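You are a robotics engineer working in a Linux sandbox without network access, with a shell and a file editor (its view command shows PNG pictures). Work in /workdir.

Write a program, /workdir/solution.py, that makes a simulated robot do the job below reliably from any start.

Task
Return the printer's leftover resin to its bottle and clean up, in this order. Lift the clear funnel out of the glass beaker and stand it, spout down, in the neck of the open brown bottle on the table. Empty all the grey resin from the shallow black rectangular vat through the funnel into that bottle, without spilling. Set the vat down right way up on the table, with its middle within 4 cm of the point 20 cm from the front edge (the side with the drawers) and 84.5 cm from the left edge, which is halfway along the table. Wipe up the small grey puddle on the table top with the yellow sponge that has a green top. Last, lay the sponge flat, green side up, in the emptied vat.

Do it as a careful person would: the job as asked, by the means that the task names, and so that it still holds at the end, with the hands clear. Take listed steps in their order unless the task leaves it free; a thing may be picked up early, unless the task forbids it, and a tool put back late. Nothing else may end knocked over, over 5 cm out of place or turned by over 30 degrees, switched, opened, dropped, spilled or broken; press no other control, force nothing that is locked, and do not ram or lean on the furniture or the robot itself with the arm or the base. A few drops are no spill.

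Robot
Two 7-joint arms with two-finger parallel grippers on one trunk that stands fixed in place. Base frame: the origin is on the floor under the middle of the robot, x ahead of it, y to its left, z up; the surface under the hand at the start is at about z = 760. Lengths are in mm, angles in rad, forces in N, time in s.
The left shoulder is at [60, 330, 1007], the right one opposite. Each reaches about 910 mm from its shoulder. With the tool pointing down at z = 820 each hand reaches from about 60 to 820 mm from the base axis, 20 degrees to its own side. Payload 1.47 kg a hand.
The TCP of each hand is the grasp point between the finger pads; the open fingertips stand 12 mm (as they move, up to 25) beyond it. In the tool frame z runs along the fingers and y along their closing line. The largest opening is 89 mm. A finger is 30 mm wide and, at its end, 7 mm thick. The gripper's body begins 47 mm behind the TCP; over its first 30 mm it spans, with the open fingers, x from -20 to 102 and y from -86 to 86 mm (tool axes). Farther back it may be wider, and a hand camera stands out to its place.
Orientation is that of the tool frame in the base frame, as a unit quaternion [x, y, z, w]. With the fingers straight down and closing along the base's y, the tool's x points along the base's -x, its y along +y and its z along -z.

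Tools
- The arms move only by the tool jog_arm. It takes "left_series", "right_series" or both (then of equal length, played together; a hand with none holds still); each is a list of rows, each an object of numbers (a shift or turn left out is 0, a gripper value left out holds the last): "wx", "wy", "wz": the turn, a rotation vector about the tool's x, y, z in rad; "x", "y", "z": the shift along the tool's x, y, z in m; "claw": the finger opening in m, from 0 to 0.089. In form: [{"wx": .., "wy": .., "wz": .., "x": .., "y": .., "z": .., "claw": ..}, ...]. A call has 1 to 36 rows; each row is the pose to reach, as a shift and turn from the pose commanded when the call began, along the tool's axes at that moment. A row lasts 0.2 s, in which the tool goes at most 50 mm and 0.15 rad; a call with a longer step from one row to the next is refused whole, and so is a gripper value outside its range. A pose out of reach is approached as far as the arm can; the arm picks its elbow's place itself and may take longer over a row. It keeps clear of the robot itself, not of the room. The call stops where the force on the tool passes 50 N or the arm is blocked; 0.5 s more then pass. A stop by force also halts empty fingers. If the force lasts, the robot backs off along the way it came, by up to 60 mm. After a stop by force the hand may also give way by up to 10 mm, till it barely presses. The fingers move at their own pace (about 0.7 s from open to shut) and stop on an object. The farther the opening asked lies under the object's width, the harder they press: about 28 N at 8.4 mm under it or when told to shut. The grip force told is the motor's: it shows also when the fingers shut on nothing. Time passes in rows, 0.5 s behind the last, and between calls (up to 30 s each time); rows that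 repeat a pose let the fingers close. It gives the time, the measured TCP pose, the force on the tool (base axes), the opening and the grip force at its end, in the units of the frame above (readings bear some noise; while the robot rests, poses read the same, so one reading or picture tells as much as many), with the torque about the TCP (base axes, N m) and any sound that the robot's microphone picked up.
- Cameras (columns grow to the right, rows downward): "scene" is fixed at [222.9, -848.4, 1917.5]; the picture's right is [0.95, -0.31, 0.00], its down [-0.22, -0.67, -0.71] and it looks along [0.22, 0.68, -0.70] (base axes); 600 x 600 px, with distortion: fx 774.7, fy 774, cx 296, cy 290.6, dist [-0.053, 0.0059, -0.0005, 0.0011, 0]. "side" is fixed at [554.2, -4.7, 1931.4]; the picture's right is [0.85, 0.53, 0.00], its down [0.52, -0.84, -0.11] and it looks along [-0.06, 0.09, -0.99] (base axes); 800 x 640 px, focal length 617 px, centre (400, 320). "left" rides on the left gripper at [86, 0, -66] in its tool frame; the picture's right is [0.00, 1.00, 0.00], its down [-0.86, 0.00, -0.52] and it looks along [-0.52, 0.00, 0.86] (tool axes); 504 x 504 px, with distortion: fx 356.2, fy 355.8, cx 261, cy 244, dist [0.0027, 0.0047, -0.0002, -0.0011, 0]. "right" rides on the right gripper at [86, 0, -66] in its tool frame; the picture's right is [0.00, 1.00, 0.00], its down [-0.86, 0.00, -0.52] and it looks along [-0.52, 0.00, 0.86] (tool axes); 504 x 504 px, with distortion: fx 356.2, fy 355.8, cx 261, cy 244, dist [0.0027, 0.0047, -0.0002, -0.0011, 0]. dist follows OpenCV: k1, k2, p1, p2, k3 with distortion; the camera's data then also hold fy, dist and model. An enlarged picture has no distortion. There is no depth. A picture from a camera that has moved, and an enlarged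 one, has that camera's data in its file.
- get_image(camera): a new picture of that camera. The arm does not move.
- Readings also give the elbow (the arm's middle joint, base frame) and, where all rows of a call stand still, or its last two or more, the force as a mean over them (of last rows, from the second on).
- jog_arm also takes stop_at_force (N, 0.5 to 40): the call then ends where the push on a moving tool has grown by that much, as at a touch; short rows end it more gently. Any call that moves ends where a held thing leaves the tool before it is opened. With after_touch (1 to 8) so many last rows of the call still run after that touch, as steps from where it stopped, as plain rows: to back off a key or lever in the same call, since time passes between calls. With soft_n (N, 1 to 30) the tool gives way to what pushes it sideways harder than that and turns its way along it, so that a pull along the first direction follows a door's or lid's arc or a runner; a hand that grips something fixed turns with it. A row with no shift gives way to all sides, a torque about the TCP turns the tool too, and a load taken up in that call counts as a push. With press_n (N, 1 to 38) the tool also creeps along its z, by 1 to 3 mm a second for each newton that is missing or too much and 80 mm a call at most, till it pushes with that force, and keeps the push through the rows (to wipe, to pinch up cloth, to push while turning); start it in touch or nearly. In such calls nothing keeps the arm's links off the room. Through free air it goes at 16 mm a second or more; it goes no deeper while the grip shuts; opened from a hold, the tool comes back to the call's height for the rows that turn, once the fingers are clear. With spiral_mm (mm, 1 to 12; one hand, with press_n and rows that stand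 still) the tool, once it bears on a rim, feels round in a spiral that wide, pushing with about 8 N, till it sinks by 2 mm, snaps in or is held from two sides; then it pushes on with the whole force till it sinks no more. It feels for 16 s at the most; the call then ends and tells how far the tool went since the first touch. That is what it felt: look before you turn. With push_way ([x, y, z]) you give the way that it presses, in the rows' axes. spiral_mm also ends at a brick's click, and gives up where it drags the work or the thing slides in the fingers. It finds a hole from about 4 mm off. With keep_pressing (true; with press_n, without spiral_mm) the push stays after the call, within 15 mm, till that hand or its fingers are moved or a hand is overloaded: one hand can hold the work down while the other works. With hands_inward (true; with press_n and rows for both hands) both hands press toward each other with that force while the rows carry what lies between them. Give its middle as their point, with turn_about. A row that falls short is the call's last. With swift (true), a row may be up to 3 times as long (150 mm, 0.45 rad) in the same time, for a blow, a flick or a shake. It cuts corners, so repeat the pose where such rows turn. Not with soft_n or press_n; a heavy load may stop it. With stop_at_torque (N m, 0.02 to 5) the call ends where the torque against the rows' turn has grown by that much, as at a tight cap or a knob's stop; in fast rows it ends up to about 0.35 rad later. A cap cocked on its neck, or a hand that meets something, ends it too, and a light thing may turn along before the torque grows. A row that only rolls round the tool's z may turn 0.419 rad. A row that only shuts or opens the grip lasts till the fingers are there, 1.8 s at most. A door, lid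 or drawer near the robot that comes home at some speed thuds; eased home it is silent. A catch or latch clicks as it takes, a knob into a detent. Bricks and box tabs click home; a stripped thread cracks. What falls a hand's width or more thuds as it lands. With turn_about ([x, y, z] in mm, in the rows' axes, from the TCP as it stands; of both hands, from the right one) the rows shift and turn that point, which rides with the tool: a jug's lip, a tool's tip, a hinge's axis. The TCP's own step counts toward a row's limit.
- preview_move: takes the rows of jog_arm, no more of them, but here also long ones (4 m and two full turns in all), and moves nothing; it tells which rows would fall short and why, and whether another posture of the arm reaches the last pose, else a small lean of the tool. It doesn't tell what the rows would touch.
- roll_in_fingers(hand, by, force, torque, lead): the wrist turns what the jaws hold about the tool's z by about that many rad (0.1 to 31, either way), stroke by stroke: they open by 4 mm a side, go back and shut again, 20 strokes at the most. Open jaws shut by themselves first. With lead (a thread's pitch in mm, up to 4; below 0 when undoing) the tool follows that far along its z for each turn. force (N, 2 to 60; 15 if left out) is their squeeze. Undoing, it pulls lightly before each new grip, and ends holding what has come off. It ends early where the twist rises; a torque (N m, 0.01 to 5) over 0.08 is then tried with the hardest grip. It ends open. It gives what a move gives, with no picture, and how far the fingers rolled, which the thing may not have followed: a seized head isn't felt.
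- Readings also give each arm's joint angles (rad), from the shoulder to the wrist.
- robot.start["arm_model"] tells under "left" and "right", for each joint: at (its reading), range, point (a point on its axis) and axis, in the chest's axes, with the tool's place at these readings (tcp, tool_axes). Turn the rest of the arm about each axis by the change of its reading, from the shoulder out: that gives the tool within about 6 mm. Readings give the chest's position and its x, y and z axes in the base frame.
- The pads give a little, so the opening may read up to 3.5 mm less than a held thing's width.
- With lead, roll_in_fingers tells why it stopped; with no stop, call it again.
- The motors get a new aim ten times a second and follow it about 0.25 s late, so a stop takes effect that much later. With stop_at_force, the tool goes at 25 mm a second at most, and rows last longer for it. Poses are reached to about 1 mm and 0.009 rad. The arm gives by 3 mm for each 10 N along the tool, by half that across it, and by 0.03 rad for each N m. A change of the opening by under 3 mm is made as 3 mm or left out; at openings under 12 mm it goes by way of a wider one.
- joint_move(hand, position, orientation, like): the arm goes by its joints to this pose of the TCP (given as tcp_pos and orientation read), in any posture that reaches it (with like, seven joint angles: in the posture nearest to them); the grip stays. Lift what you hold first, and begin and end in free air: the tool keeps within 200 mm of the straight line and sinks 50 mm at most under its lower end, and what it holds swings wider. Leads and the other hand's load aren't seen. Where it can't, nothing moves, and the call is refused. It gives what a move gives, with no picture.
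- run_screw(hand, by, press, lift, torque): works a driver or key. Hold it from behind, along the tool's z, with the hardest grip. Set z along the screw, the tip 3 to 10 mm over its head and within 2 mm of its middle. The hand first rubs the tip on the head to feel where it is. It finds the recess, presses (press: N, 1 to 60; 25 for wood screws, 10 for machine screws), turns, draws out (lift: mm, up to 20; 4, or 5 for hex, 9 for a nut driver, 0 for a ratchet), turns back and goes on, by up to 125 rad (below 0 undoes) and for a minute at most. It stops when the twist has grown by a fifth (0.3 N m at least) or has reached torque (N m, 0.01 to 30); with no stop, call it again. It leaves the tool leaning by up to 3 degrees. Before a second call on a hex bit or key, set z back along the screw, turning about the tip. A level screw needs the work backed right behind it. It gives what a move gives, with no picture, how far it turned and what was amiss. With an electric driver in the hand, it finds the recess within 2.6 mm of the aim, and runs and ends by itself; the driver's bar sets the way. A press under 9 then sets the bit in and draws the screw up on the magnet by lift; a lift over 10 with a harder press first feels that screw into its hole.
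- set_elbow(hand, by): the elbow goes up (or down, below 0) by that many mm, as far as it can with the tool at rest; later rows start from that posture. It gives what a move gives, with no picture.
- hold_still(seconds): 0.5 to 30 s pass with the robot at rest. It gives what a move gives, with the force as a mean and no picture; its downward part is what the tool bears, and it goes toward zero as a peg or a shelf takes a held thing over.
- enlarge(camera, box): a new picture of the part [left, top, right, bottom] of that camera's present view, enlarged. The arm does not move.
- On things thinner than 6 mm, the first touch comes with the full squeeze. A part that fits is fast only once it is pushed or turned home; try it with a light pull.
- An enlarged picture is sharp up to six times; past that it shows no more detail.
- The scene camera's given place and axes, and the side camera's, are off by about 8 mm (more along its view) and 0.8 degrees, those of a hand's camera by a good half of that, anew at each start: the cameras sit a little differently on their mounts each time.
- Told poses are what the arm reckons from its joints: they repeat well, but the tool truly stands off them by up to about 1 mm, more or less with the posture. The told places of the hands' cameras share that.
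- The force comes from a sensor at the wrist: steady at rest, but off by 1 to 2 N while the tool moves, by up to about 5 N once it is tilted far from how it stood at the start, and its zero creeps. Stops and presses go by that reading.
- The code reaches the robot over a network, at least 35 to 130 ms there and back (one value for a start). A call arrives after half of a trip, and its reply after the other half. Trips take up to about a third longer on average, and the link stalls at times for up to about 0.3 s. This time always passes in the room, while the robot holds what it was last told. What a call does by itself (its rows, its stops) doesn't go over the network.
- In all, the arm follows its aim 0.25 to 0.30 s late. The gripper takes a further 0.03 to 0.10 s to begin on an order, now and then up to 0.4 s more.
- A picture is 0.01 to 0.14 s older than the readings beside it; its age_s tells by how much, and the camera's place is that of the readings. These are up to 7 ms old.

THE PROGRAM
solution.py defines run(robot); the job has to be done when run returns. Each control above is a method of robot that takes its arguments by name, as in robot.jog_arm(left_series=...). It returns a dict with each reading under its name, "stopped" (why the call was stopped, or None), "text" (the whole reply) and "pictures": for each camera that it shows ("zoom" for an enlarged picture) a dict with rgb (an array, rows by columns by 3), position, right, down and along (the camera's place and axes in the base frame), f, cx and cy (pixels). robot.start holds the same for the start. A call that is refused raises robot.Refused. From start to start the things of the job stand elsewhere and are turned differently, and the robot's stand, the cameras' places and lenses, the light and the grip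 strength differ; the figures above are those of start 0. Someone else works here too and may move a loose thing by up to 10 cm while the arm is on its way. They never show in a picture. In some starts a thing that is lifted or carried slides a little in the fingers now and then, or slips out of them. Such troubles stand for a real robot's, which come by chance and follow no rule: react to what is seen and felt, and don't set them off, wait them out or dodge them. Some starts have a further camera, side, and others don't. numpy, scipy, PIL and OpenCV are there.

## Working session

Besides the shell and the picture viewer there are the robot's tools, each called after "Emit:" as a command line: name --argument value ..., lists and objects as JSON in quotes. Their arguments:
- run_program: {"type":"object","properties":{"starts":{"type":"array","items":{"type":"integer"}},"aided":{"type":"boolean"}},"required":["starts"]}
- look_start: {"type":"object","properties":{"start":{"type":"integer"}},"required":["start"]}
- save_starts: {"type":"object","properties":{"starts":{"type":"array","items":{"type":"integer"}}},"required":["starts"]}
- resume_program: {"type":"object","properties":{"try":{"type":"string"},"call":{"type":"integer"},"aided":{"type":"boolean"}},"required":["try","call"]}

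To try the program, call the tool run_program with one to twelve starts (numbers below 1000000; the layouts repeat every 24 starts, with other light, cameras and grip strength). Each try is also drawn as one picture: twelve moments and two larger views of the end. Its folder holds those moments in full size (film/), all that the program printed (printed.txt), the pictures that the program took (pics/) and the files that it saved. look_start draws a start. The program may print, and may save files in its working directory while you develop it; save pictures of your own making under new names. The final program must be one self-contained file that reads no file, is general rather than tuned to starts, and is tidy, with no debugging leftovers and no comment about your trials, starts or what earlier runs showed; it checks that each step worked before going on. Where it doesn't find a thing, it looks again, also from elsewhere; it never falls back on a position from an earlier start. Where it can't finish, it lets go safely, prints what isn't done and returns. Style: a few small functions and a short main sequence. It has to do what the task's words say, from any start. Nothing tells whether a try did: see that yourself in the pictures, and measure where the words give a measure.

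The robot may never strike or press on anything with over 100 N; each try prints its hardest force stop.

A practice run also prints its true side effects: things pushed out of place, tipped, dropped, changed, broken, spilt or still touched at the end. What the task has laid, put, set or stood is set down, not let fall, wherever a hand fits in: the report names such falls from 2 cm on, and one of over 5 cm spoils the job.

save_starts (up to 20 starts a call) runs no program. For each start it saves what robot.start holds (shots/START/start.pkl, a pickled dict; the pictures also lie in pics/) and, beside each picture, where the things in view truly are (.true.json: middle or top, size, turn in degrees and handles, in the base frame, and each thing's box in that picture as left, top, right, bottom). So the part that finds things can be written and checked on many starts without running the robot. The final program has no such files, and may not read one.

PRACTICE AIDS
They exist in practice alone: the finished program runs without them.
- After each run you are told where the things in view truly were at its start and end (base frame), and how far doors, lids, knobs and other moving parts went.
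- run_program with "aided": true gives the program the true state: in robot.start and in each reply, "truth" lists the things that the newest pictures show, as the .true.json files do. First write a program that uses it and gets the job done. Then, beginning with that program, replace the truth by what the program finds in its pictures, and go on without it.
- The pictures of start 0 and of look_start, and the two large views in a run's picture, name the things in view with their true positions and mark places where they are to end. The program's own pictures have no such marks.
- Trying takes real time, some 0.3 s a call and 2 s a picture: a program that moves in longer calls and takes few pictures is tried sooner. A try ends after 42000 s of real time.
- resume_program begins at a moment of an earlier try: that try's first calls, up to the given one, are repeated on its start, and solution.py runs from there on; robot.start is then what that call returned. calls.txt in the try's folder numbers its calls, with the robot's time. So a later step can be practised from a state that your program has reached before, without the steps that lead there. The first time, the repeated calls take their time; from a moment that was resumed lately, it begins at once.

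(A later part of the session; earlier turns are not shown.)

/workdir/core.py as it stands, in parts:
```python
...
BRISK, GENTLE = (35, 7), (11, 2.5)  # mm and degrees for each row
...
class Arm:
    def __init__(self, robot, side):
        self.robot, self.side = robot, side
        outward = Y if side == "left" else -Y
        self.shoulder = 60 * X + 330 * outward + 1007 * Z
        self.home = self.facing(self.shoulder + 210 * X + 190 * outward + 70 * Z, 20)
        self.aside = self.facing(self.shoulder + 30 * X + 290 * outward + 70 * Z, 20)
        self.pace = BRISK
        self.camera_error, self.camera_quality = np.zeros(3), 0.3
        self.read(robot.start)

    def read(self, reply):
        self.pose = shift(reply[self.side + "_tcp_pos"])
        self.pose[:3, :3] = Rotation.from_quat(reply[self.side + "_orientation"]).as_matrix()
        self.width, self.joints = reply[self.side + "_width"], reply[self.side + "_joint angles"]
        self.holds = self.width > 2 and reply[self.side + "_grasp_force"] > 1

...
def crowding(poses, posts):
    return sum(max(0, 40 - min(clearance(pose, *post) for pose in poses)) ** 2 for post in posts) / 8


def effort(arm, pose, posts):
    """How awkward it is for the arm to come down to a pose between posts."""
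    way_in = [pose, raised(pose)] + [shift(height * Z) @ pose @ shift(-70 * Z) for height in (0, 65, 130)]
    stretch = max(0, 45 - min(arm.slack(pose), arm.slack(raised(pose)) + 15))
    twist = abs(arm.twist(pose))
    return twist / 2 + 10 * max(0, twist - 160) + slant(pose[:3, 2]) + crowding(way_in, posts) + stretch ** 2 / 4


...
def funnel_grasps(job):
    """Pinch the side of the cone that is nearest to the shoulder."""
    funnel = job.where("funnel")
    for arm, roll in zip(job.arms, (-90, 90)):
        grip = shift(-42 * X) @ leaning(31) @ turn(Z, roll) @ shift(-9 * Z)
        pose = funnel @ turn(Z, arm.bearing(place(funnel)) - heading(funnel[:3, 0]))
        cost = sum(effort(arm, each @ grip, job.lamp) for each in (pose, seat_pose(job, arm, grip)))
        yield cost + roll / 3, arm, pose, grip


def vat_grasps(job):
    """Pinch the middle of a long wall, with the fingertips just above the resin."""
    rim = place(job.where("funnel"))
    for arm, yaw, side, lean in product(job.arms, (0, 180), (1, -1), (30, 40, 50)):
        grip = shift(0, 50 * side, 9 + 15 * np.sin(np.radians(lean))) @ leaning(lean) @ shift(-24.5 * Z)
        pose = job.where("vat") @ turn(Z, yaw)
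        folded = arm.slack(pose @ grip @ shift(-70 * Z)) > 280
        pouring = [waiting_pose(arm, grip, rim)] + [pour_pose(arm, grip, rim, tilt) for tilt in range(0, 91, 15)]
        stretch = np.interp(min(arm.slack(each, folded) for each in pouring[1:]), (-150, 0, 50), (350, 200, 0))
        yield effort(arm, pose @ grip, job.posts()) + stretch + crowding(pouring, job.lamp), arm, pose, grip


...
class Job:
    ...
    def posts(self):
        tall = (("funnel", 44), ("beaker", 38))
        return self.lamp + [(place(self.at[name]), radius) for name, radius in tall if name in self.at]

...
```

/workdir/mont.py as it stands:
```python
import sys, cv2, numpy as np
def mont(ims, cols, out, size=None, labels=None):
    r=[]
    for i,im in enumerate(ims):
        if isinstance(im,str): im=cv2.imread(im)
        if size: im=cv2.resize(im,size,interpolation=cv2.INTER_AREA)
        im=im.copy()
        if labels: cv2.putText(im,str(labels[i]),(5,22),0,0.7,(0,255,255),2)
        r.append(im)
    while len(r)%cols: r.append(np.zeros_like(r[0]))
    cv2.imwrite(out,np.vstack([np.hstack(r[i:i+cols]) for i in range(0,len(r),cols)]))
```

```bash
cd /workdir && python - <<'E'
s=open('core.py').read()
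def rep(a,b,n=1):
    global s
    assert s.count(a)==n,(a,s.count(a))
    s=s.replace(a,b)
rep('''        yield cost + roll / 3, arm, pose, grip
''','''        yield cost + 3 * arm.handicap, arm, pose, grip
''')
rep('''        yield effort(arm, pose @ grip, job.posts()) + stretch + crowding(pouring, job.lamp), arm, pose, grip
''','''        cost = effort(arm, pose @ grip, job.posts()) + stretch + crowding(pouring, job.lamp)
        yield cost + arm.handicap, arm, pose, grip
''')
rep('''        self.pace = BRISK
        self.camera_error''','''        self.handicap = 0 if side == "left" else 30  # the left arm has more room at the bottle
        self.pace = BRISK
        self.camera_error''')
open('core.py','w').write(s)
E
python plan2.py | sed -n '1p;2p;14p'; python -m pyflakes core.py 2>&1 | head; awk 'length>130' core.py | wc -l; cp core.py solution.py; rm -f log.txt
```

```text
 0 Fl 152/ 242 g279 Vl  43/  98 L40 g 37 Sr g388 | Fl 152/ 242 g279 Vl  32/  97 L30 g 27 Sr g388 | Fl 152/ 242 g279 Vl  32/  97 L30 g 27 Sr g388
 1 Fl 152/ 265 g112 Vl  60/ 427 L50 g 63 Sr g102 | Fl 152/ 242 g112 Vl  60/  90 L50 g 63 Sr g102 | Fl 152/ 260 g112 Vl  60/ 335 L50 g 63 Sr g102
13 Fl 213/ 259 g111 Vl 104/ 351 L50 g 80 Sl g406 | Fl 213/ 242 g111 Vl 104/ 226 L50 g 80 Sl g406 | Fl 213/ 252 g111 Vl 104/ 327 L50 g 80 Sl g406
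python3.13: No module named pyflakes
1
```

Emit:
run_program --starts '[120,121,122,123,124,125,126,127,128,129,130,131]' --aided false

```text
start 120: the program ran to its end; ended at 353 s after 108 calls; force stops 0; side effects: none; picture: runs/020_start120/film.png
truly, at the start (base frame, mm): funnel middle [540.0, 245.0, 831.0], turned -90.0 degrees; resin vat middle [605.0, -210.0, 773.0], turned 143.0 degrees; grey resin bottle middle [723.0, 97.0, 844.0], turned 178.0 degrees; table top top [682.0, -137.0, 760.0], turned -90.0 degrees; sponge middle [381.0, 175.0, 776.0]; vat top [605.0, -210.0, 764.0], turned 143.0 degrees
truly, at the end (base frame, mm): funnel middle [722.0, 92.0, 933.0], turned -98.0 degrees; resin vat middle [483.0, -138.0, 773.0], turned 156.0 degrees; grey resin bottle middle [723.0, 97.0, 844.0], turned 178.0 degrees; table top top [682.0, -137.0, 760.0], turned -90.0 degrees; sponge middle [484.0, -129.0, 778.0]; vat top [483.0, -138.0, 764.0], turned 156.0 degrees; wash tub lid middle [615.0, -412.0, 852.0], turned -90.0 degrees
truly, parts that move: left table drawer slides from 0 (shut) to 330 (open) mm: 0 at the start, 0 to 0 on the way, 0 at the end; easel back leg turns from 0 (shut) to 34 (open) degrees: -0 at the start, -0 to -0 on the way, -0 at the end; right vat clamp turns from 0 (shut) to 90 (open) degrees: 0 at the start, 0 to 0 on the way, 0 at the end; printer power switch slides from 0 (shut) to 9 (open) mm: -0 at the start, -0 to -0 on the way, -0 at the end; printer print button slides from 0 (shut) to 2 (open) mm: -0 at the start, -0 to -0 on the way, -0 at the end; printer clean button slides from 0 (shut) to 2 (open) mm: -0 at the start, -0 to -0 on the way, -0 at the end; middle table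 drawer slides from 0 (shut) to 330 (open) mm: 0 at the start, 0 to 0 on the way, 0 at the end; spray trigger turns from 0 (shut) to 26 (open) degrees: -0 at the start, -0 to -0 on the way, -0 at the end
Done.

start 121: the program ran to its end; ended at 450 s after 139 calls; force stops 0; side effects: none; picture: runs/020_start121/film.png
truly, at the start (base frame, mm): funnel middle [540.0, 295.0, 831.0], turned -90.0 degrees; resin bottle top [783.0, -30.0, 764.0], turned 145.0 degrees; resin vat middle [607.0, -162.0, 773.0], turned 162.0 degrees; grey resin bottle middle [783.0, -30.0, 844.0], turned 145.0 degrees; table top top [682.0, -87.0, 760.0], turned -90.0 degrees; sponge middle [684.0, 201.0, 776.0]; vat top [607.0, -162.0, 764.0], turned 162.0 degrees
truly, at the end (base frame, mm): funnel middle [781.0, -34.0, 934.0], turned -112.0 degrees; resin vat middle [488.0, -94.0, 773.0], turned 158.0 degrees; grey resin bottle middle [783.0, -30.0, 844.0], turned 145.0 degrees; table top top [682.0, -87.0, 760.0], turned -90.0 degrees; sponge middle [487.0, -91.0, 778.0]; vat top [488.0, -94.0, 764.0], turned 158.0 degrees; wash tub lid middle [615.0, -362.0, 852.0], turned -90.0 degrees; lab beaker middle [541.0, 301.0, 807.0], turned -95.0 degrees
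truly, parts that move: spray trigger turns from 0 (shut) to 26 (open) degrees: -0 at the start, -0 to -0 on the way, -0 at the end; easel back leg turns from 0 (shut) to 34 (open) degrees: -0 at the start, -0 to -0 on the way, -0 at the end; lamp swing arm turns from 0 (shut) to 80 (open) degrees: 80 at the start, 80 to 80 on the way, 80 at the end; right vat clamp turns from 0 (shut) to 90 (open) degrees: 0 at the start, 0 to 0 on the way, 0 at the end; printer power switch slides from 0 (shut) to 9 (open) mm: -0 at the start, -0 to -0 on the way, -0 at the end; middle table drawer slides from 0 (shut) to 330 (open) mm: 0 at the start, 0 to 0 on the way, 0 at the end; printer print button slides from 0 (shut) to 2 (open) mm: -0 at the start, -0 to -0 on the way, -0 at the end; printer clean button slides from 0 (shut) to 2 (open) mm: -0 at the start, -0 to -0 on the way, -0 at the end
Looking again: stopped in row 4 (left hand): the held thing left the tool; the commanded pose is now the measured one
Done.

start 122: the program ran to its end; ended at 354 s after 110 calls; force stops 0; side effects: none; picture: runs/020_start122/film.png
truly, at the start (base frame, mm): funnel middle [490.0, 296.0, 831.0], turned -90.0 degrees; resin bottle top [658.0, 220.0, 764.0], turned 98.0 degrees; resin vat middle [508.0, -155.0, 773.0], turned 108.0 degrees; grey resin bottle middle [658.0, 220.0, 844.0], turned 98.0 degrees; table top top [633.0, -86.0, 760.0], turned -90.0 degrees; sponge middle [520.0, 180.0, 776.0]; vat top [508.0, -155.0, 764.0], turned 108.0 degrees
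truly, at the end (base frame, mm): funnel middle [657.0, 216.0, 934.0], turned -98.0 degrees; resin vat middle [435.0, -83.0, 773.0], turned 156.0 degrees; grey resin bottle middle [658.0, 220.0, 844.0], turned 99.0 degrees; table top top [633.0, -86.0, 760.0], turned -90.0 degrees; sponge middle [442.0, -86.0, 778.0]; vat top [435.0, -83.0, 764.0], turned 156.0 degrees; wash tub lid middle [565.0, -362.0, 852.0], turned -90.0 degrees; lab beaker middle [489.0, 302.0, 807.0], turned -90.0 degrees; alcohol wash tub middle [565.0, -362.0, 802.0], turned -90.0 degrees
truly, parts that move: spray trigger turns from 0 (shut) to 26 (open) degrees: -0 at the start, -0 to -0 on the way, -0 at the end; lamp swing arm turns from 0 (shut) to 80 (open) degrees: 80 at the start, 80 to 80 on the way, 80 at the end; printer up button slides from 0 (shut) to 2 (open) mm: -0 at the start, -0 to -0 on the way, -0 at the end; printer home button slides from 0 (shut) to 2 (open) mm: -0 at the start, -0 to -0 on the way, -0 at the end; printer clean button slides from 0 (shut) to 2 (open) mm: -0 at the start, -0 to -0 on the way, -0 at the end; right vat clamp turns from 0 (shut) to 90 (open) degrees: 0 at the start, 0 to 0 on the way, 0 at the end; printer power switch slides from 0 (shut) to 9 (open) mm: -0 at the start, -0 to -0 on the way, -0 at the end; printer print button slides from 0 (shut) to 2 (open) mm: -0 at the start, -0 to -0 on the way, -0 at the end
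Done.

start 123: the program ran to its end; ended at 360 s after 111 calls; force stops 0; side effects: none; picture: runs/020_start123/film.png
truly, at the start (base frame, mm): funnel middle [440.0, 245.0, 831.0], turned -90.0 degrees; resin vat middle [473.0, -195.0, 773.0], turned 21.0 degrees; grey resin bottle middle [607.0, 155.0, 844.0], turned 143.0 degrees; table top top [582.0, -137.0, 760.0], turned -90.0 degrees; sponge middle [451.0, 141.0, 776.0]; vat top [473.0, -195.0, 764.0], turned 21.0 degrees
truly, at the end (base frame, mm): funnel middle [607.0, 151.0, 933.0], turned -95.0 degrees; resin vat middle [387.0, -143.0, 773.0], turned -28.0 degrees; grey resin bottle middle [607.0, 155.0, 844.0], turned 143.0 degrees; table top top [582.0, -137.0, 760.0], turned -90.0 degrees; sponge middle [393.0, -145.0, 778.0]; vat top [387.0, -143.0, 764.0], turned -28.0 degrees; wash tub lid middle [515.0, -412.0, 852.0], turned -90.0 degrees; alcohol wash tub middle [515.0, -412.0, 802.0], turned -90.0 degrees; printed plaque middle [603.0, 541.0, 844.0], turned -121.0 degrees; spray trigger middle [621.0, -366.0, 924.0], turned to -0.0 degrees (shut 0.0, open 26.0); small easel middle [602.0, 542.0, 821.0], turned -121.0 degrees; lab beaker middle [439.0, 252.0, 807.0], turned -90.0 degrees; clean paper towel middle [535.0, -628.0, 760.0], its own corners [[436.0, -526.0, 760.0], [444.0, -736.0, 760.0], [633.0, -730.0, 760.0], [626.0, -520.0, 760.0]], 100% lying open; easel back leg middle [636.0, 521.0, 819.0], turned to -0.0 degrees (shut 0.0, open 34.0)
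truly, parts that move: easel back leg turns from 0 (shut) to 34 (open) degrees: -0 at the start, -0 to -0 on the way, -0 at the end; spray trigger turns from 0 (shut) to 26 (open) degrees: -0 at the start, -0 to -0 on the way, -0 at the end; right vat clamp turns from 0 (shut) to 90 (open) degrees: 0 at the start, 0 to 0 on the way, 0 at the end; printer carriage slides from -88 (shut) to 55 (open) mm: -0 at the start, -0 to -0 on the way, -0 at the end; lamp swing arm turns from 0 (shut) to 80 (open) degrees: 80 at the start, 80 to 80 on the way, 80 at the end; left table drawer slides from 0 (shut) to 330 (open) mm: 0 at the start, 0 to 0 on the way, 0 at the end; printer power switch slides from 0 (shut) to 9 (open) mm: -0 at the start, -0 to -0 on the way, -0 at the end; printer print button slides from 0 (shut) to 2 (open) mm: -0 at the start, -0 to -0 on the way, -0 at the end
Done.

start 124: the program ran to its end; ended at 1394 s after 362 calls; force stops 0; side effects: sponge tipped; picture: runs/020_start124/film.png
truly, at the start (base frame, mm): funnel middle [540.0, 295.0, 831.0], turned -90.0 degrees; resin bottle top [693.0, 205.0, 764.0], turned 31.0 degrees; resin vat middle [568.0, -165.0, 773.0], turned -159.0 degrees; grey resin bottle middle [693.0, 205.0, 844.0], turned 31.0 degrees; table top top [682.0, -87.0, 760.0], turned -90.0 degrees; sponge middle [431.0, 306.0, 776.0]; vat top [568.0, -165.0, 764.0], turned -159.0 degrees
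truly, at the end (base frame, mm): funnel middle [692.0, 200.0, 933.0], turned -99.0 degrees; resin bottle top [693.0, 205.0, 764.0], turned 31.0 degrees; resin vat middle [481.0, -96.0, 773.0], turned 157.0 degrees; grey resin bottle middle [693.0, 205.0, 844.0], turned 31.0 degrees; table top top [682.0, -87.0, 760.0], turned -90.0 degrees; sponge middle [471.0, 107.0, 807.0]; vat top [481.0, -96.0, 764.0], turned 157.0 degrees; wash tub lid middle [615.0, -362.0, 852.0], turned -90.0 degrees; lab beaker middle [541.0, 301.0, 807.0], turned -91.0 degrees
truly, parts that move: spray trigger turns from 0 (shut) to 26 (open) degrees: -0 at the start, -0 to -0 on the way, -0 at the end; easel back leg turns from 0 (shut) to 34 (open) degrees: -0 at the start, -0 to -0 on the way, -0 at the end; printer power switch slides from 0 (shut) to 9 (open) mm: -0 at the start, -0 to -0 on the way, -0 at the end; printer print button slides from 0 (shut) to 2 (open) mm: -0 at the start, -0 to -0 on the way, -0 at the end; printer clean button slides from 0 (shut) to 2 (open) mm: -0 at the start, -0 to -0 on the way, -0 at the end; right vat clamp turns from 0 (shut) to 90 (open) degrees: 0 at the start, 0 to 0 on the way, 0 at the end; lamp swing arm turns from 0 (shut) to 80 (open) degrees: 80 at the start, 80 to 80 on the way, 80 at the end
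Looking again: stopped in row 36 (right hand): the held thing left the tool; the commanded pose is now the measured one
Looking again: the sponge has not been found
Looking again: the sponge is not to be seen where it should be
Looking again: the sponge is not to be seen where it should be
Looking again: the sponge is not to be seen where it should be
Looking again: the sponge is not to be seen where it should be
Looking again: the sponge is not to be seen where it should be
Looking again: the sponge is not to be seen where it should be
Looking again: the sponge is not to be seen where it should be
Looking again: the sponge is not to be seen where it should be
Looking again: the sponge is not to be seen where it should be
Looking again: the sponge is not to be seen where it should be
Looking again: the sponge is not to be seen where it should be
Looking again: the sponge is not to be seen where it should be
Looking again: the sponge is not to be seen where it should be
Looking again: the sponge is not to be seen where it should be
Looking again: the sponge is not to be seen where it should be
Looking again: the sponge is not to be seen where it should be
Not done: wipe up the puddle; lay the sponge in the vat.

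start 125: the program ran to its end; ended at 367 s after 110 calls; force stops 0; side effects: none; picture: runs/020_start125/film.png
truly, at the start (base frame, mm): funnel middle [540.0, 245.0, 831.0], turned -90.0 degrees; resin bottle top [707.0, 156.0, 764.0], turned -12.0 degrees; resin vat middle [529.0, -221.0, 773.0], turned -86.0 degrees; grey resin bottle middle [707.0, 156.0, 844.0], turned -12.0 degrees; table top top [682.0, -137.0, 760.0], turned -90.0 degrees; sponge middle [405.0, 202.0, 776.0]; vat top [529.0, -221.0, 764.0], turned -86.0 degrees
truly, at the end (base frame, mm): funnel middle [707.0, 152.0, 934.0], turned -95.0 degrees; resin vat middle [486.0, -138.0, 773.0], turned -24.0 degrees; grey resin bottle middle [707.0, 156.0, 844.0], turned -12.0 degrees; table top top [682.0, -137.0, 760.0], turned -90.0 degrees; sponge middle [488.0, -138.0, 778.0]; vat top [486.0, -138.0, 764.0], turned -24.0 degrees; wash tub lid middle [615.0, -412.0, 852.0], turned -90.0 degrees
truly, parts that move: left table drawer slides from 0 (shut) to 330 (open) mm: 0 at the start, 0 to 0 on the way, 0 at the end; easel back leg turns from 0 (shut) to 34 (open) degrees: -0 at the start, -0 to -0 on the way, -0 at the end; right vat clamp turns from 0 (shut) to 90 (open) degrees: 0 at the start, 0 to 0 on the way, 0 at the end; printer power switch slides from 0 (shut) to 9 (open) mm: -0 at the start, -0 to -0 on the way, -0 at the end; printer print button slides from 0 (shut) to 2 (open) mm: -0 at the start, -0 to -0 on the way, -0 at the end; middle table drawer slides from 0 (shut) to 330 (open) mm: 0 at the start, 0 to 0 on the way, 0 at the end; spray trigger turns from 0 (shut) to 26 (open) degrees: -0 at the start, -0 to -0 on the way, -0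 at the end; lamp swing arm turns from 0 (shut) to 80 (open) degrees: 80 at the start, 80 to 80 on the way, 80 at the end
Done.

start 126: the program ran to its end; ended at 368 s after 115 calls; force stops 0; side effects: none; picture: runs/020_start126/film.png
truly, at the start (base frame, mm): funnel middle [490.0, 295.0, 831.0], turned -90.0 degrees; resin bottle top [644.0, 199.0, 764.0], turned -5.0 degrees; resin vat middle [532.0, -140.0, 773.0], turned 20.0 degrees; grey resin bottle middle [644.0, 199.0, 844.0], turned -5.0 degrees; table top top [632.0, -87.0, 760.0], turned -90.0 degrees; sponge middle [330.0, 272.0, 776.0]; vat top [532.0, -140.0, 764.0], turned 20.0 degrees; lamp swing arm middle [732.0, -320.0, 1241.0], turned to 80.0 degrees (shut 0.0, open 80.0); spray trigger middle [671.0, -316.0, 924.0], turned to -0.0 degrees (shut 0.0, open 26.0)
truly, at the end (base frame, mm): funnel middle [644.0, 194.0, 933.0], turned -95.0 degrees; resin bottle top [644.0, 199.0, 764.0], turned -5.0 degrees; resin vat middle [435.0, -89.0, 773.0], turned -24.0 degrees; grey resin bottle middle [644.0, 199.0, 844.0], turned -5.0 degrees; table top top [632.0, -87.0, 760.0], turned -90.0 degrees; sponge middle [436.0, -91.0, 778.0]; vat top [435.0, -89.0, 764.0], turned -24.0 degrees; wash tub lid middle [565.0, -362.0, 852.0], turned -90.0 degrees; lab beaker middle [489.0, 302.0, 807.0], turned -90.0 degrees; alcohol wash tub middle [565.0, -362.0, 802.0], turned -90.0 degrees; clean paper towel middle [585.0, -578.0, 760.0], its own corners [[486.0, -476.0, 760.0], [494.0, -686.0, 760.0], [683.0, -680.0, 760.0], [676.0, -470.0, 760.0]], 100% lying open
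truly, parts that move: lamp swing arm turns from 0 (shut) to 80 (open) degrees: 80 at the start, 80 to 80 on the way, 80 at the end; spray trigger turns from 0 (shut) to 26 (open) degrees: -0 at the start, -0 to -0 on the way, -0 at the end; left table drawer slides from 0 (shut) to 330 (open) mm: 0 at the start, 0 to 0 on the way, 0 at the end; right vat clamp turns from 0 (shut) to 90 (open) degrees: 0 at the start, 0 to 0 on the way, 0 at the end; printer power switch slides from 0 (shut) to 9 (open) mm: -0 at the start, -0 to -0 on the way, -0 at the end; printer print button slides from 0 (shut) to 2 (open) mm: -0 at the start, -0 to -0 on the way, -0 at the end; middle table drawer slides from 0 (shut) to 330 (open) mm: 0 at the start, 0 to 0 on the way, 0 at the end
Done.

start 127: the program ran to its end; ended at 366 s after 113 calls; force stops 0; side effects: none; picture: runs/020_start127/film.png
truly, at the start (base frame, mm): funnel middle [440.0, 246.0, 831.0], turned -90.0 degrees; resin bottle top [610.0, 158.0, 764.0], turned -106.0 degrees; resin vat middle [495.0, -201.0, 773.0], turned 44.0 degrees; grey resin bottle middle [610.0, 158.0, 844.0], turned -106.0 degrees; table top top [582.0, -136.0, 760.0], turned -90.0 degrees; sponge middle [459.0, 30.0, 776.0]; vat top [495.0, -201.0, 764.0], turned 44.0 degrees
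truly, at the end (base frame, mm): funnel middle [609.0, 154.0, 933.0], turned -102.0 degrees; resin bottle top [610.0, 158.0, 764.0], turned -106.0 degrees; resin vat middle [384.0, -140.0, 773.0], turned 152.0 degrees; grey resin bottle middle [610.0, 158.0, 844.0], turned -106.0 degrees; table top top [582.0, -136.0, 760.0], turned -90.0 degrees; sponge middle [387.0, -137.0, 778.0]; vat top [384.0, -140.0, 764.0], turned 152.0 degrees; wash tub lid middle [515.0, -412.0, 852.0], turned -90.0 degrees; alcohol wash tub middle [515.0, -412.0, 802.0], turned -90.0 degrees; printed plaque middle [603.0, 541.0, 844.0], turned -121.0 degrees; spray trigger middle [621.0, -366.0, 924.0], turned to -0.0 degrees (shut 0.0, open 26.0); lab beaker middle [439.0, 252.0, 807.0], turned -91.0 degrees; small easel middle [602.0, 542.0, 821.0], turned -121.0 degrees; clean paper towel middle [535.0, -628.0, 760.0], its own corners [[436.0, -526.0, 760.0], [444.0, -736.0, 760.0], [634.0, -730.0, 760.0], [626.0, -520.0, 760.0]], 100% lying open
truly, parts that move: easel back leg turns from 0 (shut) to 34 (open) degrees: -0 at the start, -0 to -0 on the way, -0 at the end; spray trigger turns from 0 (shut) to 26 (open) degrees: -0 at the start, -0 to -0 on the way, -0 at the end; right vat clamp turns from 0 (shut) to 90 (open) degrees: 0 at the start, 0 to 0 on the way, 0 at the end; lamp swing arm turns from 0 (shut) to 80 (open) degrees: 80 at the start, 80 to 80 on the way, 80 at the end; printer power switch slides from 0 (shut) to 9 (open) mm: -0 at the start, -0 to -0 on the way, -0 at the end; printer print button slides from 0 (shut) to 2 (open) mm: -0 at the start, -0 to -0 on the way, -0 at the end; left vat clamp turns from 0 (shut) to 90 (open) degrees: 0 at the start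, 0 to 0 on the way, 0 at the end; printer clean button slides from 0 (shut) to 2 (open) mm: -0 at the start, -0 to -0 on the way, -0 at the end
Done.

start 128: the program ran to its end; ended at 361 s after 111 calls; force stops 0; side effects: none; picture: runs/020_start128/film.png
truly, at the start (base frame, mm): funnel middle [490.0, 246.0, 831.0], turned -90.0 degrees; resin vat middle [525.0, -196.0, 773.0], turned 168.0 degrees; grey resin bottle middle [637.0, 147.0, 844.0], turned 24.0 degrees; table top top [633.0, -136.0, 760.0], turned -90.0 degrees; sponge middle [334.0, 210.0, 776.0]; vat top [525.0, -196.0, 764.0], turned 168.0 degrees
truly, at the end (base frame, mm): funnel middle [637.0, 142.0, 933.0], turned -96.0 degrees; resin vat middle [427.0, -143.0, 773.0], turned 154.0 degrees; grey resin bottle middle [637.0, 146.0, 844.0], turned 24.0 degrees; table top top [633.0, -136.0, 760.0], turned -90.0 degrees; sponge middle [430.0, -149.0, 778.0]; vat top [427.0, -143.0, 764.0], turned 154.0 degrees; wash tub lid middle [565.0, -412.0, 852.0], turned -90.0 degrees; alcohol wash tub middle [565.0, -412.0, 802.0], turned -90.0 degrees; lab beaker middle [489.0, 252.0, 807.0], turned -90.0 degrees; printed plaque middle [653.0, 541.0, 844.0], turned -121.0 degrees
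truly, parts that move: spray trigger turns from 0 (shut) to 26 (open) degrees: -0 at the start, -0 to -0 on the way, -0 at the end; lamp swing arm turns from 0 (shut) to 80 (open) degrees: 80 at the start, 80 to 80 on the way, 80 at the end; left table drawer slides from 0 (shut) to 330 (open) mm: 0 at the start, 0 to 0 on the way, 0 at the end; easel back leg turns from 0 (shut) to 34 (open) degrees: -0 at the start, -0 to -0 on the way, -0 at the end; right vat clamp turns from 0 (shut) to 90 (open) degrees: 0 at the start, 0 to 0 on the way, 0 at the end; printer power switch slides from 0 (shut) to 9 (open) mm: -0 at the start, -0 to -0 on the way, -0 at the end; printer print button slides from 0 (shut) to 2 (open) mm: -0 at the start, -0 to -0 on the way, -0 at the end
Done.

start 129: the program ran to its end; ended at 358 s after 110 calls; force stops 0; side effects: none; picture: runs/020_start129/film.png
truly, at the start (base frame, mm): funnel middle [540.0, 296.0, 831.0], turned -90.0 degrees; resin vat middle [547.0, -151.0, 773.0], turned -81.0 degrees; grey resin bottle middle [741.0, 203.0, 844.0], turned 92.0 degrees; table top top [683.0, -86.0, 760.0], turned -90.0 degrees; sponge middle [408.0, 303.0, 776.0]; vat top [547.0, -151.0, 764.0], turned -81.0 degrees
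truly, at the end (base frame, mm): funnel middle [741.0, 199.0, 934.0], turned -96.0 degrees; resin vat middle [483.0, -86.0, 773.0], turned -22.0 degrees; grey resin bottle middle [741.0, 203.0, 844.0], turned 92.0 degrees; table top top [683.0, -86.0, 760.0], turned -90.0 degrees; sponge middle [484.0, -86.0, 778.0]; vat top [483.0, -86.0, 764.0], turned -22.0 degrees; lab beaker middle [539.0, 301.0, 807.0], turned -93.0 degrees; wash tub lid middle [615.0, -362.0, 852.0], turned -90.0 degrees
truly, parts that move: spray trigger turns from 0 (shut) to 26 (open) degrees: -0 at the start, -0 to -0 on the way, -0 at the end; easel back leg turns from 0 (shut) to 34 (open) degrees: -0 at the start, -0 to -0 on the way, -0 at the end; right vat clamp turns from 0 (shut) to 90 (open) degrees: 0 at the start, 0 to 0 on the way, 0 at the end; printer power switch slides from 0 (shut) to 9 (open) mm: -0 at the start, -0 to -0 on the way, -0 at the end; printer print button slides from 0 (shut) to 2 (open) mm: -0 at the start, -0 to -0 on the way, -0 at the end; printer carriage slides from -88 (shut) to 55 (open) mm: -0 at the start, -0 to -0 on the way, -0 at the end; printer clean button slides from 0 (shut) to 2 (open) mm: -0 at the start, -0 to -0 on the way, -0 at the end; lamp swing arm turns from 0 (shut) to 80 (open) degrees: 80 at the start, 80 to 80 on the way, 80 at the end
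Done.

start 130: the program ran to its end; ended at 415 s after 124 calls; force stops 0; side effects: none; picture: runs/020_start130/film.png
truly, at the start (base frame, mm): funnel middle [540.0, 245.0, 831.0], turned -90.0 degrees; resin vat middle [576.0, -218.0, 773.0], turned 118.0 degrees; grey resin bottle middle [723.0, 97.0, 844.0], turned 178.0 degrees; table top top [682.0, -137.0, 760.0], turned -90.0 degrees; sponge middle [570.0, 130.0, 776.0]; vat top [576.0, -218.0, 764.0], turned 118.0 degrees
truly, at the end (base frame, mm): funnel middle [722.0, 92.0, 933.0], turned -97.0 degrees; resin vat middle [486.0, -140.0, 773.0], turned 155.0 degrees; grey resin bottle middle [723.0, 97.0, 844.0], turned 178.0 degrees; table top top [682.0, -137.0, 760.0], turned -90.0 degrees; sponge middle [491.0, -141.0, 778.0]; vat top [486.0, -140.0, 764.0], turned 155.0 degrees; wash tub lid middle [615.0, -412.0, 852.0], turned -90.0 degrees
truly, parts that move: left table drawer slides from 0 (shut) to 330 (open) mm: 0 at the start, 0 to 0 on the way, 0 at the end; easel back leg turns from 0 (shut) to 34 (open) degrees: -0 at the start, -0 to -0 on the way, -0 at the end; printer power switch slides from 0 (shut) to 9 (open) mm: -0 at the start, -0 to -0 on the way, -0 at the end; printer print button slides from 0 (shut) to 2 (open) mm: -0 at the start, -0 to -0 on the way, -0 at the end; printer clean button slides from 0 (shut) to 2 (open) mm: -0 at the start, -0 to -0 on the way, -0 at the end; spray trigger turns from 0 (shut) to 26 (open) degrees: -0 at the start, -0 to -0 on the way, -0 at the end; lamp swing arm turns from 0 (shut) to 80 (open) degrees: 80 at the start, 80 to 80 on the way, 80 at the end; printer home button slides from 0 (shut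) to 2 (open) mm: -0 at the start, -0 to -0 on the way, -0 at the end
Looking again: the left arm fell short
Done.

start 131: the program ran to its end; ended at 364 s after 111 calls; force stops 0; side effects: none; picture: runs/020_start131/film.png
truly, at the start (base frame, mm): funnel middle [540.0, 296.0, 831.0], turned -90.0 degrees; resin vat middle [542.0, -173.0, 773.0], turned -102.0 degrees; grey resin bottle middle [677.0, 194.0, 844.0], turned 153.0 degrees; table top top [683.0, -86.0, 760.0], turned -90.0 degrees; sponge middle [342.0, 198.0, 776.0]; vat top [542.0, -173.0, 764.0], turned -102.0 degrees
truly, at the end (base frame, mm): funnel middle [676.0, 190.0, 934.0], turned -103.0 degrees; resin vat middle [482.0, -85.0, 773.0], turned -23.0 degrees; grey resin bottle middle [677.0, 194.0, 844.0], turned 153.0 degrees; table top top [683.0, -86.0, 760.0], turned -90.0 degrees; sponge middle [487.0, -84.0, 778.0]; vat top [482.0, -85.0, 764.0], turned -23.0 degrees; wash tub lid middle [615.0, -362.0, 852.0], turned -90.0 degrees; lab beaker middle [539.0, 302.0, 807.0], turned -91.0 degrees
truly, parts that move: spray trigger turns from 0 (shut) to 26 (open) degrees: -0 at the start, -0 to -0 on the way, -0 at the end; easel back leg turns from 0 (shut) to 34 (open) degrees: -0 at the start, -0 to -0 on the way, -0 at the end; printer power switch slides from 0 (shut) to 9 (open) mm: -0 at the start, -0 to -0 on the way, -0 at the end; printer print button slides from 0 (shut) to 2 (open) mm: -0 at the start, -0 to -0 on the way, -0 at the end; printer clean button slides from 0 (shut) to 2 (open) mm: -0 at the start, -0 to -0 on the way, -0 at the end; lamp swing arm turns from 0 (shut) to 80 (open) degrees: 80 at the start, 80 to 80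 on the way, 80 at the end; printer home button slides from 0 (shut) to 2 (open) mm: -0 at the start, -0 to -0 on the way, -0 at the end; printer up button slides from 0 (shut) to 2 (open) mm: -0 at the start, -0 to -0 on the way, -0 at the end
Done.
```

View /workdir/runs/020_start124/film.png

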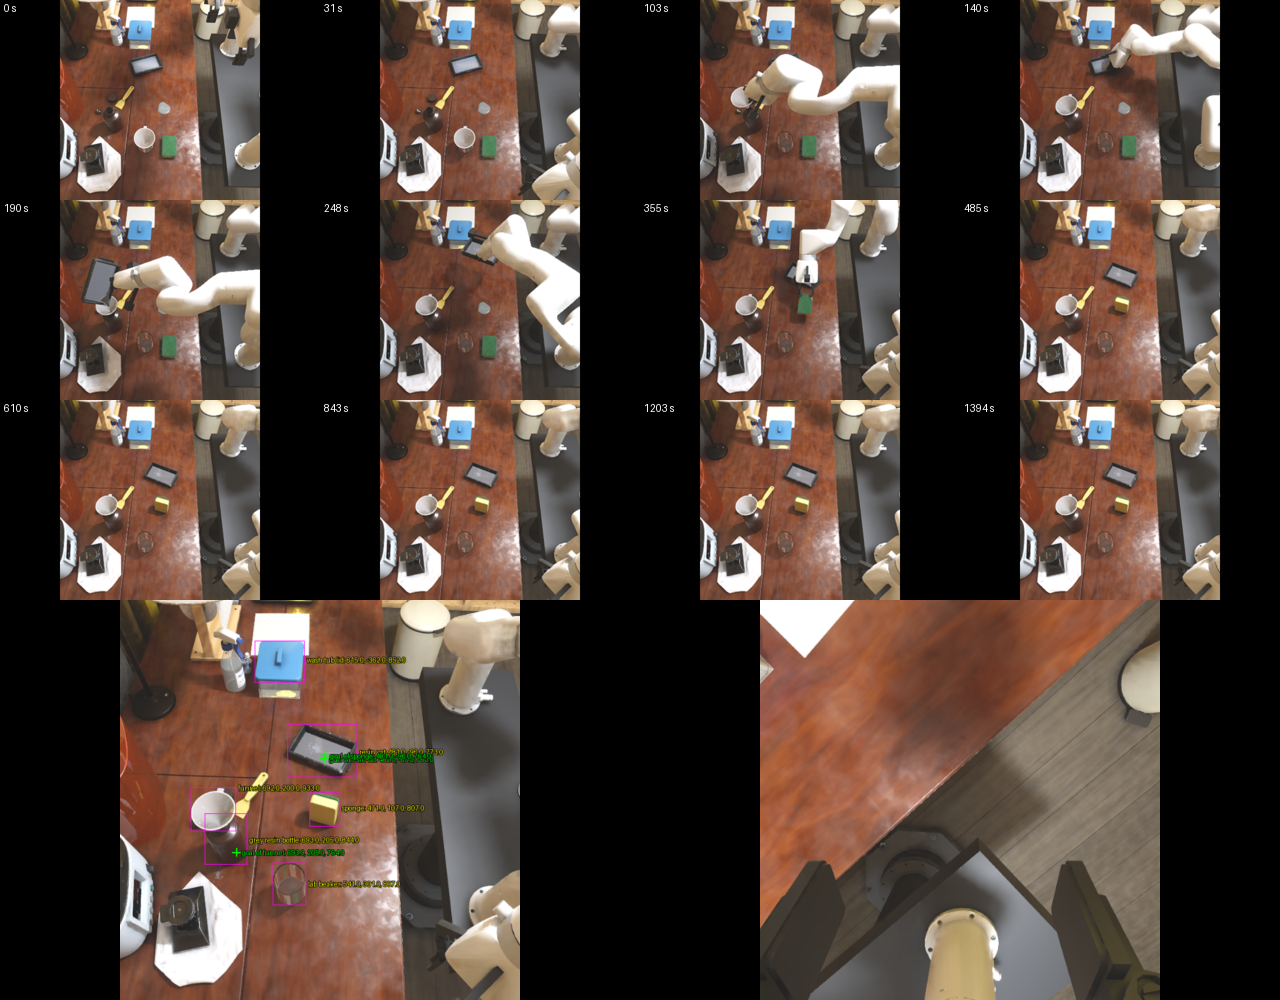

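```bash
cd /workdir; ls runs/020_start124; sed -n 75,125p runs/020_start124/calls.txt | cut -c1-200; ls runs/020_start124/pics | head -60 | tr '\n' ' '
```

```text
calls.txt
film
film.png
pics
printed.txt
solution.py
75 251.2 s jog_arm
76 254.4 s jog_arm
77 258.9 s jog_arm
78 260.4 s jog_arm
79 262.3 s jog_arm
80 263.8 s jog_arm
81 266.1 s jog_arm
82 266.2 s get_image
83 273.3 s jog_arm
84 275.8 s jog_arm
85 280.5 s joint_move
86 283.6 s jog_arm
87 289.9 s jog_arm
88 290.1 s get_image
89 296.5 s jog_arm
90 296.7 s get_image
91 301.1 s jog_arm
92 301.3 s get_image
93 303.2 s jog_arm
94 308.4 s jog_arm
95 311.7 s jog_arm
96 316.1 s jog_arm
97 324.1 s jog_arm
98 331.9 s jog_arm
99 337.0 s jog_arm
100 341.9 s jog_arm
101 342.1 s get_image
102 345.2 s jog_arm
103 345.4 s get_image
104 347.3 s jog_arm
105 347.5 s get_image
106 350.6 s jog_arm
107 350.8 s get_image
108 355.3 s jog_arm
109 358.6 s jog_arm
110 363.7 s jog_arm
111 371.5 s jog_arm
112 373.0 s jog_arm
113 374.9 s jog_arm
114 376.4 s jog_arm
115 378.7 s jog_arm
116 385.6 s jog_arm
117 389.9 s jog_arm
118 390.1 s get_image
119 392.9 s jog_arm
120 393.1 s get_image
121 396.7 s jog_arm
122 396.8 s get_image
123 399.4 s jog_arm
124 404.5 s jog_arm
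125 404.7 s get_image
000_left.json 000_left.png 000_right.json 000_right.png 000_scene.json 000_scene.png 000_side.json 000_side.png 009_left.json 009_left.png 011_left.json 011_left.png 014_left.json 014_left.png 018_right.json 018_right.png 020_right.json 020_right.png 024_left.json 024_left.png 027_left.json 027_left.png 029_left.json 029_left.png 035_left.json 035_left.png 037_left.json 037_left.png 048_left.json 048_left.png 050_left.json 050_left.png 053_left.json 053_left.png 055_left.json 055_left.png 060_left.json 060_left.png 063_left.json 063_left.png 065_left.json 065_left.png 070_left.json 070_left.png 073_left.json 073_left.png 075_left.json 075_left.png 078_left.json 078_left.png 080_left.json 080_left.png 083_left.json 083_left.png 085_left.json 085_left.png 088_left.json 088_left.png 090_left.json 090_left.png 
```

```bash
cd /workdir && ls runs/020_start124/pics/*.png | sed -n '26,60p' | xargs -n1 basename | tr '\n' ' '; python - <<'E'
import glob,cv2,json
from mont import mont
F=sorted(glob.glob('runs/020_start124/pics/*.png'))[28:52]
mont([cv2.imread(f) for f in F],6,'v/a.png',(300,300),[f.split('/')[-1][:-4] for f in F])
E
ls runs/020_start124/film; sed -n 125,150p runs/020_start124/calls.txt | tr '\n' ';'
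```

```text
080_left.png 083_left.png 085_left.png 088_left.png 090_left.png 093_left.png 105_left.png 112_right.png 115_right.png 117_right.png 128_right.png 130_right.png 132_right.png 134_right.png 147_left.png 149_left.png 152_left.png 155_right.png 157_right.png 161_left.png 163_left.png 165_left.png 168_right.png 170_right.png 174_left.png 177_left.png 179_left.png 181_left.png 185_right.png 187_right.png 191_left.png 194_left.png 196_left.png 198_left.png 201_right.png 00_0s.png
01_31s.png
02_103s.png
03_140s.png
04_190s.png
05_248s.png
06_355s.png
07_485s.png
08_610s.png
09_843s.png
10_1203s.png
11_1394s.png
125 404.7 s get_image;126 407.5 s jog_arm;127 407.6 s get_image;128 436.5 s jog_arm;129 440.8 s jog_arm;130 441.0 s get_image;131 443.8 s jog_arm;132 444.1 s get_image;133 447.7 s jog_arm;134 447.9 s get_image;135 450.5 s jog_arm;136 455.2 s jog_arm;137 455.4 s get_image;138 458.2 s jog_arm;139 458.4 s get_image;140 485.4 s jog_arm;141 490.1 s jog_arm;142 490.2 s get_image;143 495.1 s jog_arm;144 499.4 s jog_arm;145 499.5 s get_image;146 502.3 s jog_arm;147 502.5 s get_image;148 506.1 s jog_arm;149 506.2 s get_image;150 508.8 s jog_arm;
```

View /workdir/v/a.png

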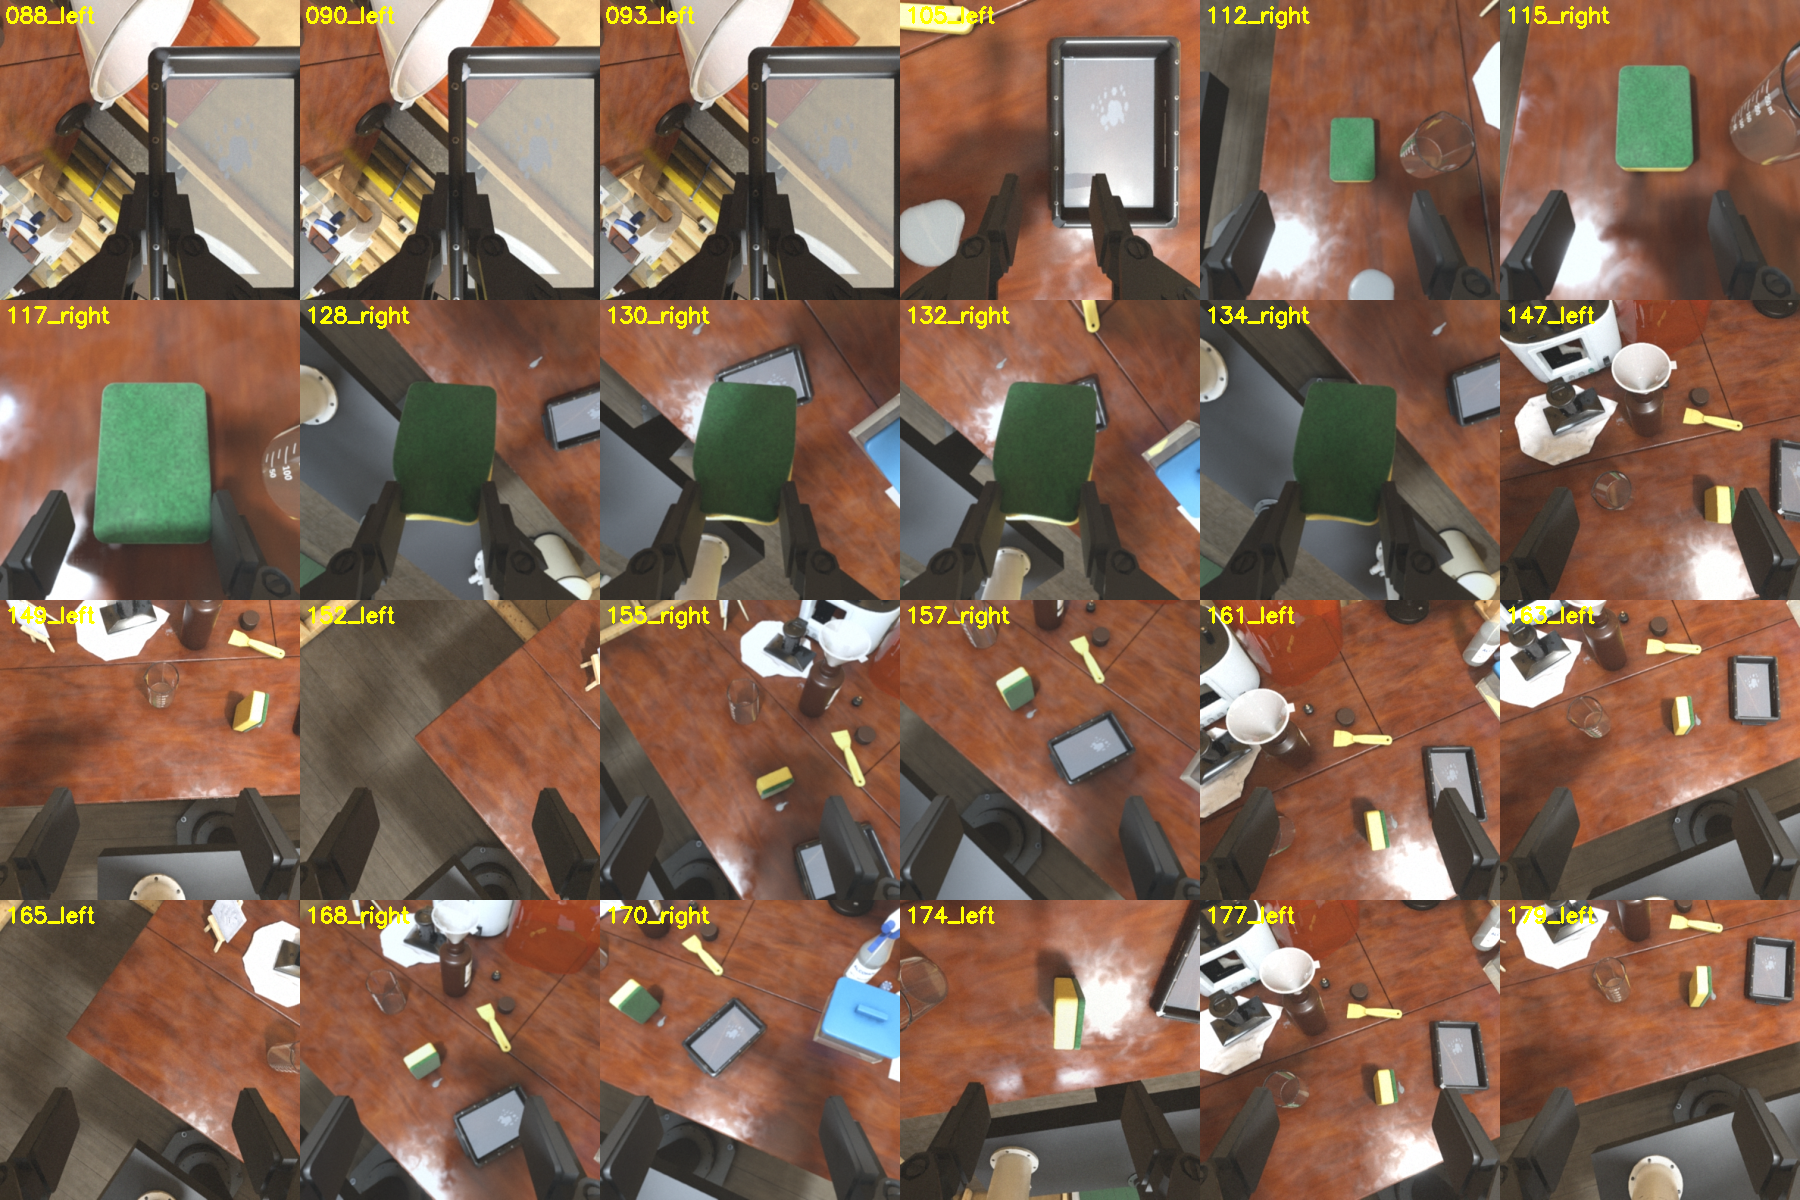

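```bash
cd /workdir && cat slips.py; for d in runs/01[3-9]_* runs/020_*; do p=$(grep -i "left the\|slid" $d/printed.txt | cut -c1-70 | tr '\n' ';'); [ -n "$p" ] && echo "$d $(( ${d##*start} % 24 )) $p"; done; echo; ls runs | awk -F_ '{a[$1]=a[$1]" "substr($2,6)} END{for(k in a) print k, a[k]}' | sort
```

```text
import sys
from tools import *
for run in sys.argv[1:]:
    print(run); last={}; wl={}
    for f,d in ld(run,''):
        tag=f.split('/')[-1][1:-4]
        for n,keys in (('funnel',('funnel_at','funnel_held','funnel_over','funnel_in')),('resin vat',('vat_at','vat_held','vat_beside','pour','vat_back')),('sponge',('sponge_at','sponge_held','puddle','wiped','sponge_over')),('grey resin bottle',())):
            t=d['truth'].get(n)
            if not t: continue
            c=A(*t['centre'])
            if any(k in tag for k in keys):
                r=(np.linalg.inv(d['pose'])@np.r_[c,1])[:3]
                if n in last and np.linalg.norm(r-last[n])>(2.5 if n!='sponge' else 5) and not tag.endswith(('07_funnel_held',)): print('   in hand',tag,n,np.round(r-last[n],1),'tilt',t.get('tilt'),'w',d['width'])
                last[n]=r; wl.pop(n,None)
            else:
                if n in wl and np.linalg.norm(c-wl[n])>2.5: print('   moved',tag,n,c-wl[n],t.get('tilt'))
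                wl[n]=c
runs/013_start5 5 Looking again: the vat has slid in the fingers;
runs/013_start8 8 Looking again: the vat has slid in the fingers;Looking again: stopped in row 5 (right hand): the held thing left the ;Looking again: stopped in row 4 (right hand): the held thing left the ;Looking again: stopped in row 14 (right hand): the held thing left the;
runs/015_start26 2 Looking again: the vat has slid in the fingers;
runs/015_start30 6 Looking again: the vat has slid in the fingers;
runs/017_start55 7 Looking again: the vat has slid in the fingers;Looking again: stopped in row 11 (left hand): the held thing left the ;
runs/019_start61 13 Looking again: stopped in row 36 (left hand): the held thing left the ;
runs/019_start62 14 Looking again: stopped in row 27 (left hand): the held thing left the ;
runs/019_start72 0 Looking again: the vat has slid in the fingers;Looking again: stopped in row 8 (left hand): the held thing left the t;
runs/019_start73 1 Looking again: stopped in row 30 (left hand): the held thing left the ;
runs/020_start121 1 Looking again: stopped in row 4 (left hand): the held thing left the t;
runs/020_start124 4 Looking again: stopped in row 36 (right hand): the held thing left the;

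003  0
004  0
005  0
006  0
007  0
008  0
009  1 2
010  13 14 15 3 4 5 7 9
011  3
012  0 1
013  2 3 4 5 6 8
014  6
015  26 27 28 30 34 37 38 41 47 8
016  1 13 27 41 47 6
017  41 55 57 59 60 63 64 66 67 68 69 70
018  41 67 74 76 82 86 91 92
019  1 25 49 61 62 65 71 72 73 79 84 85
020  120 121 122 123 124 125 126 127 128 129 130 131
```

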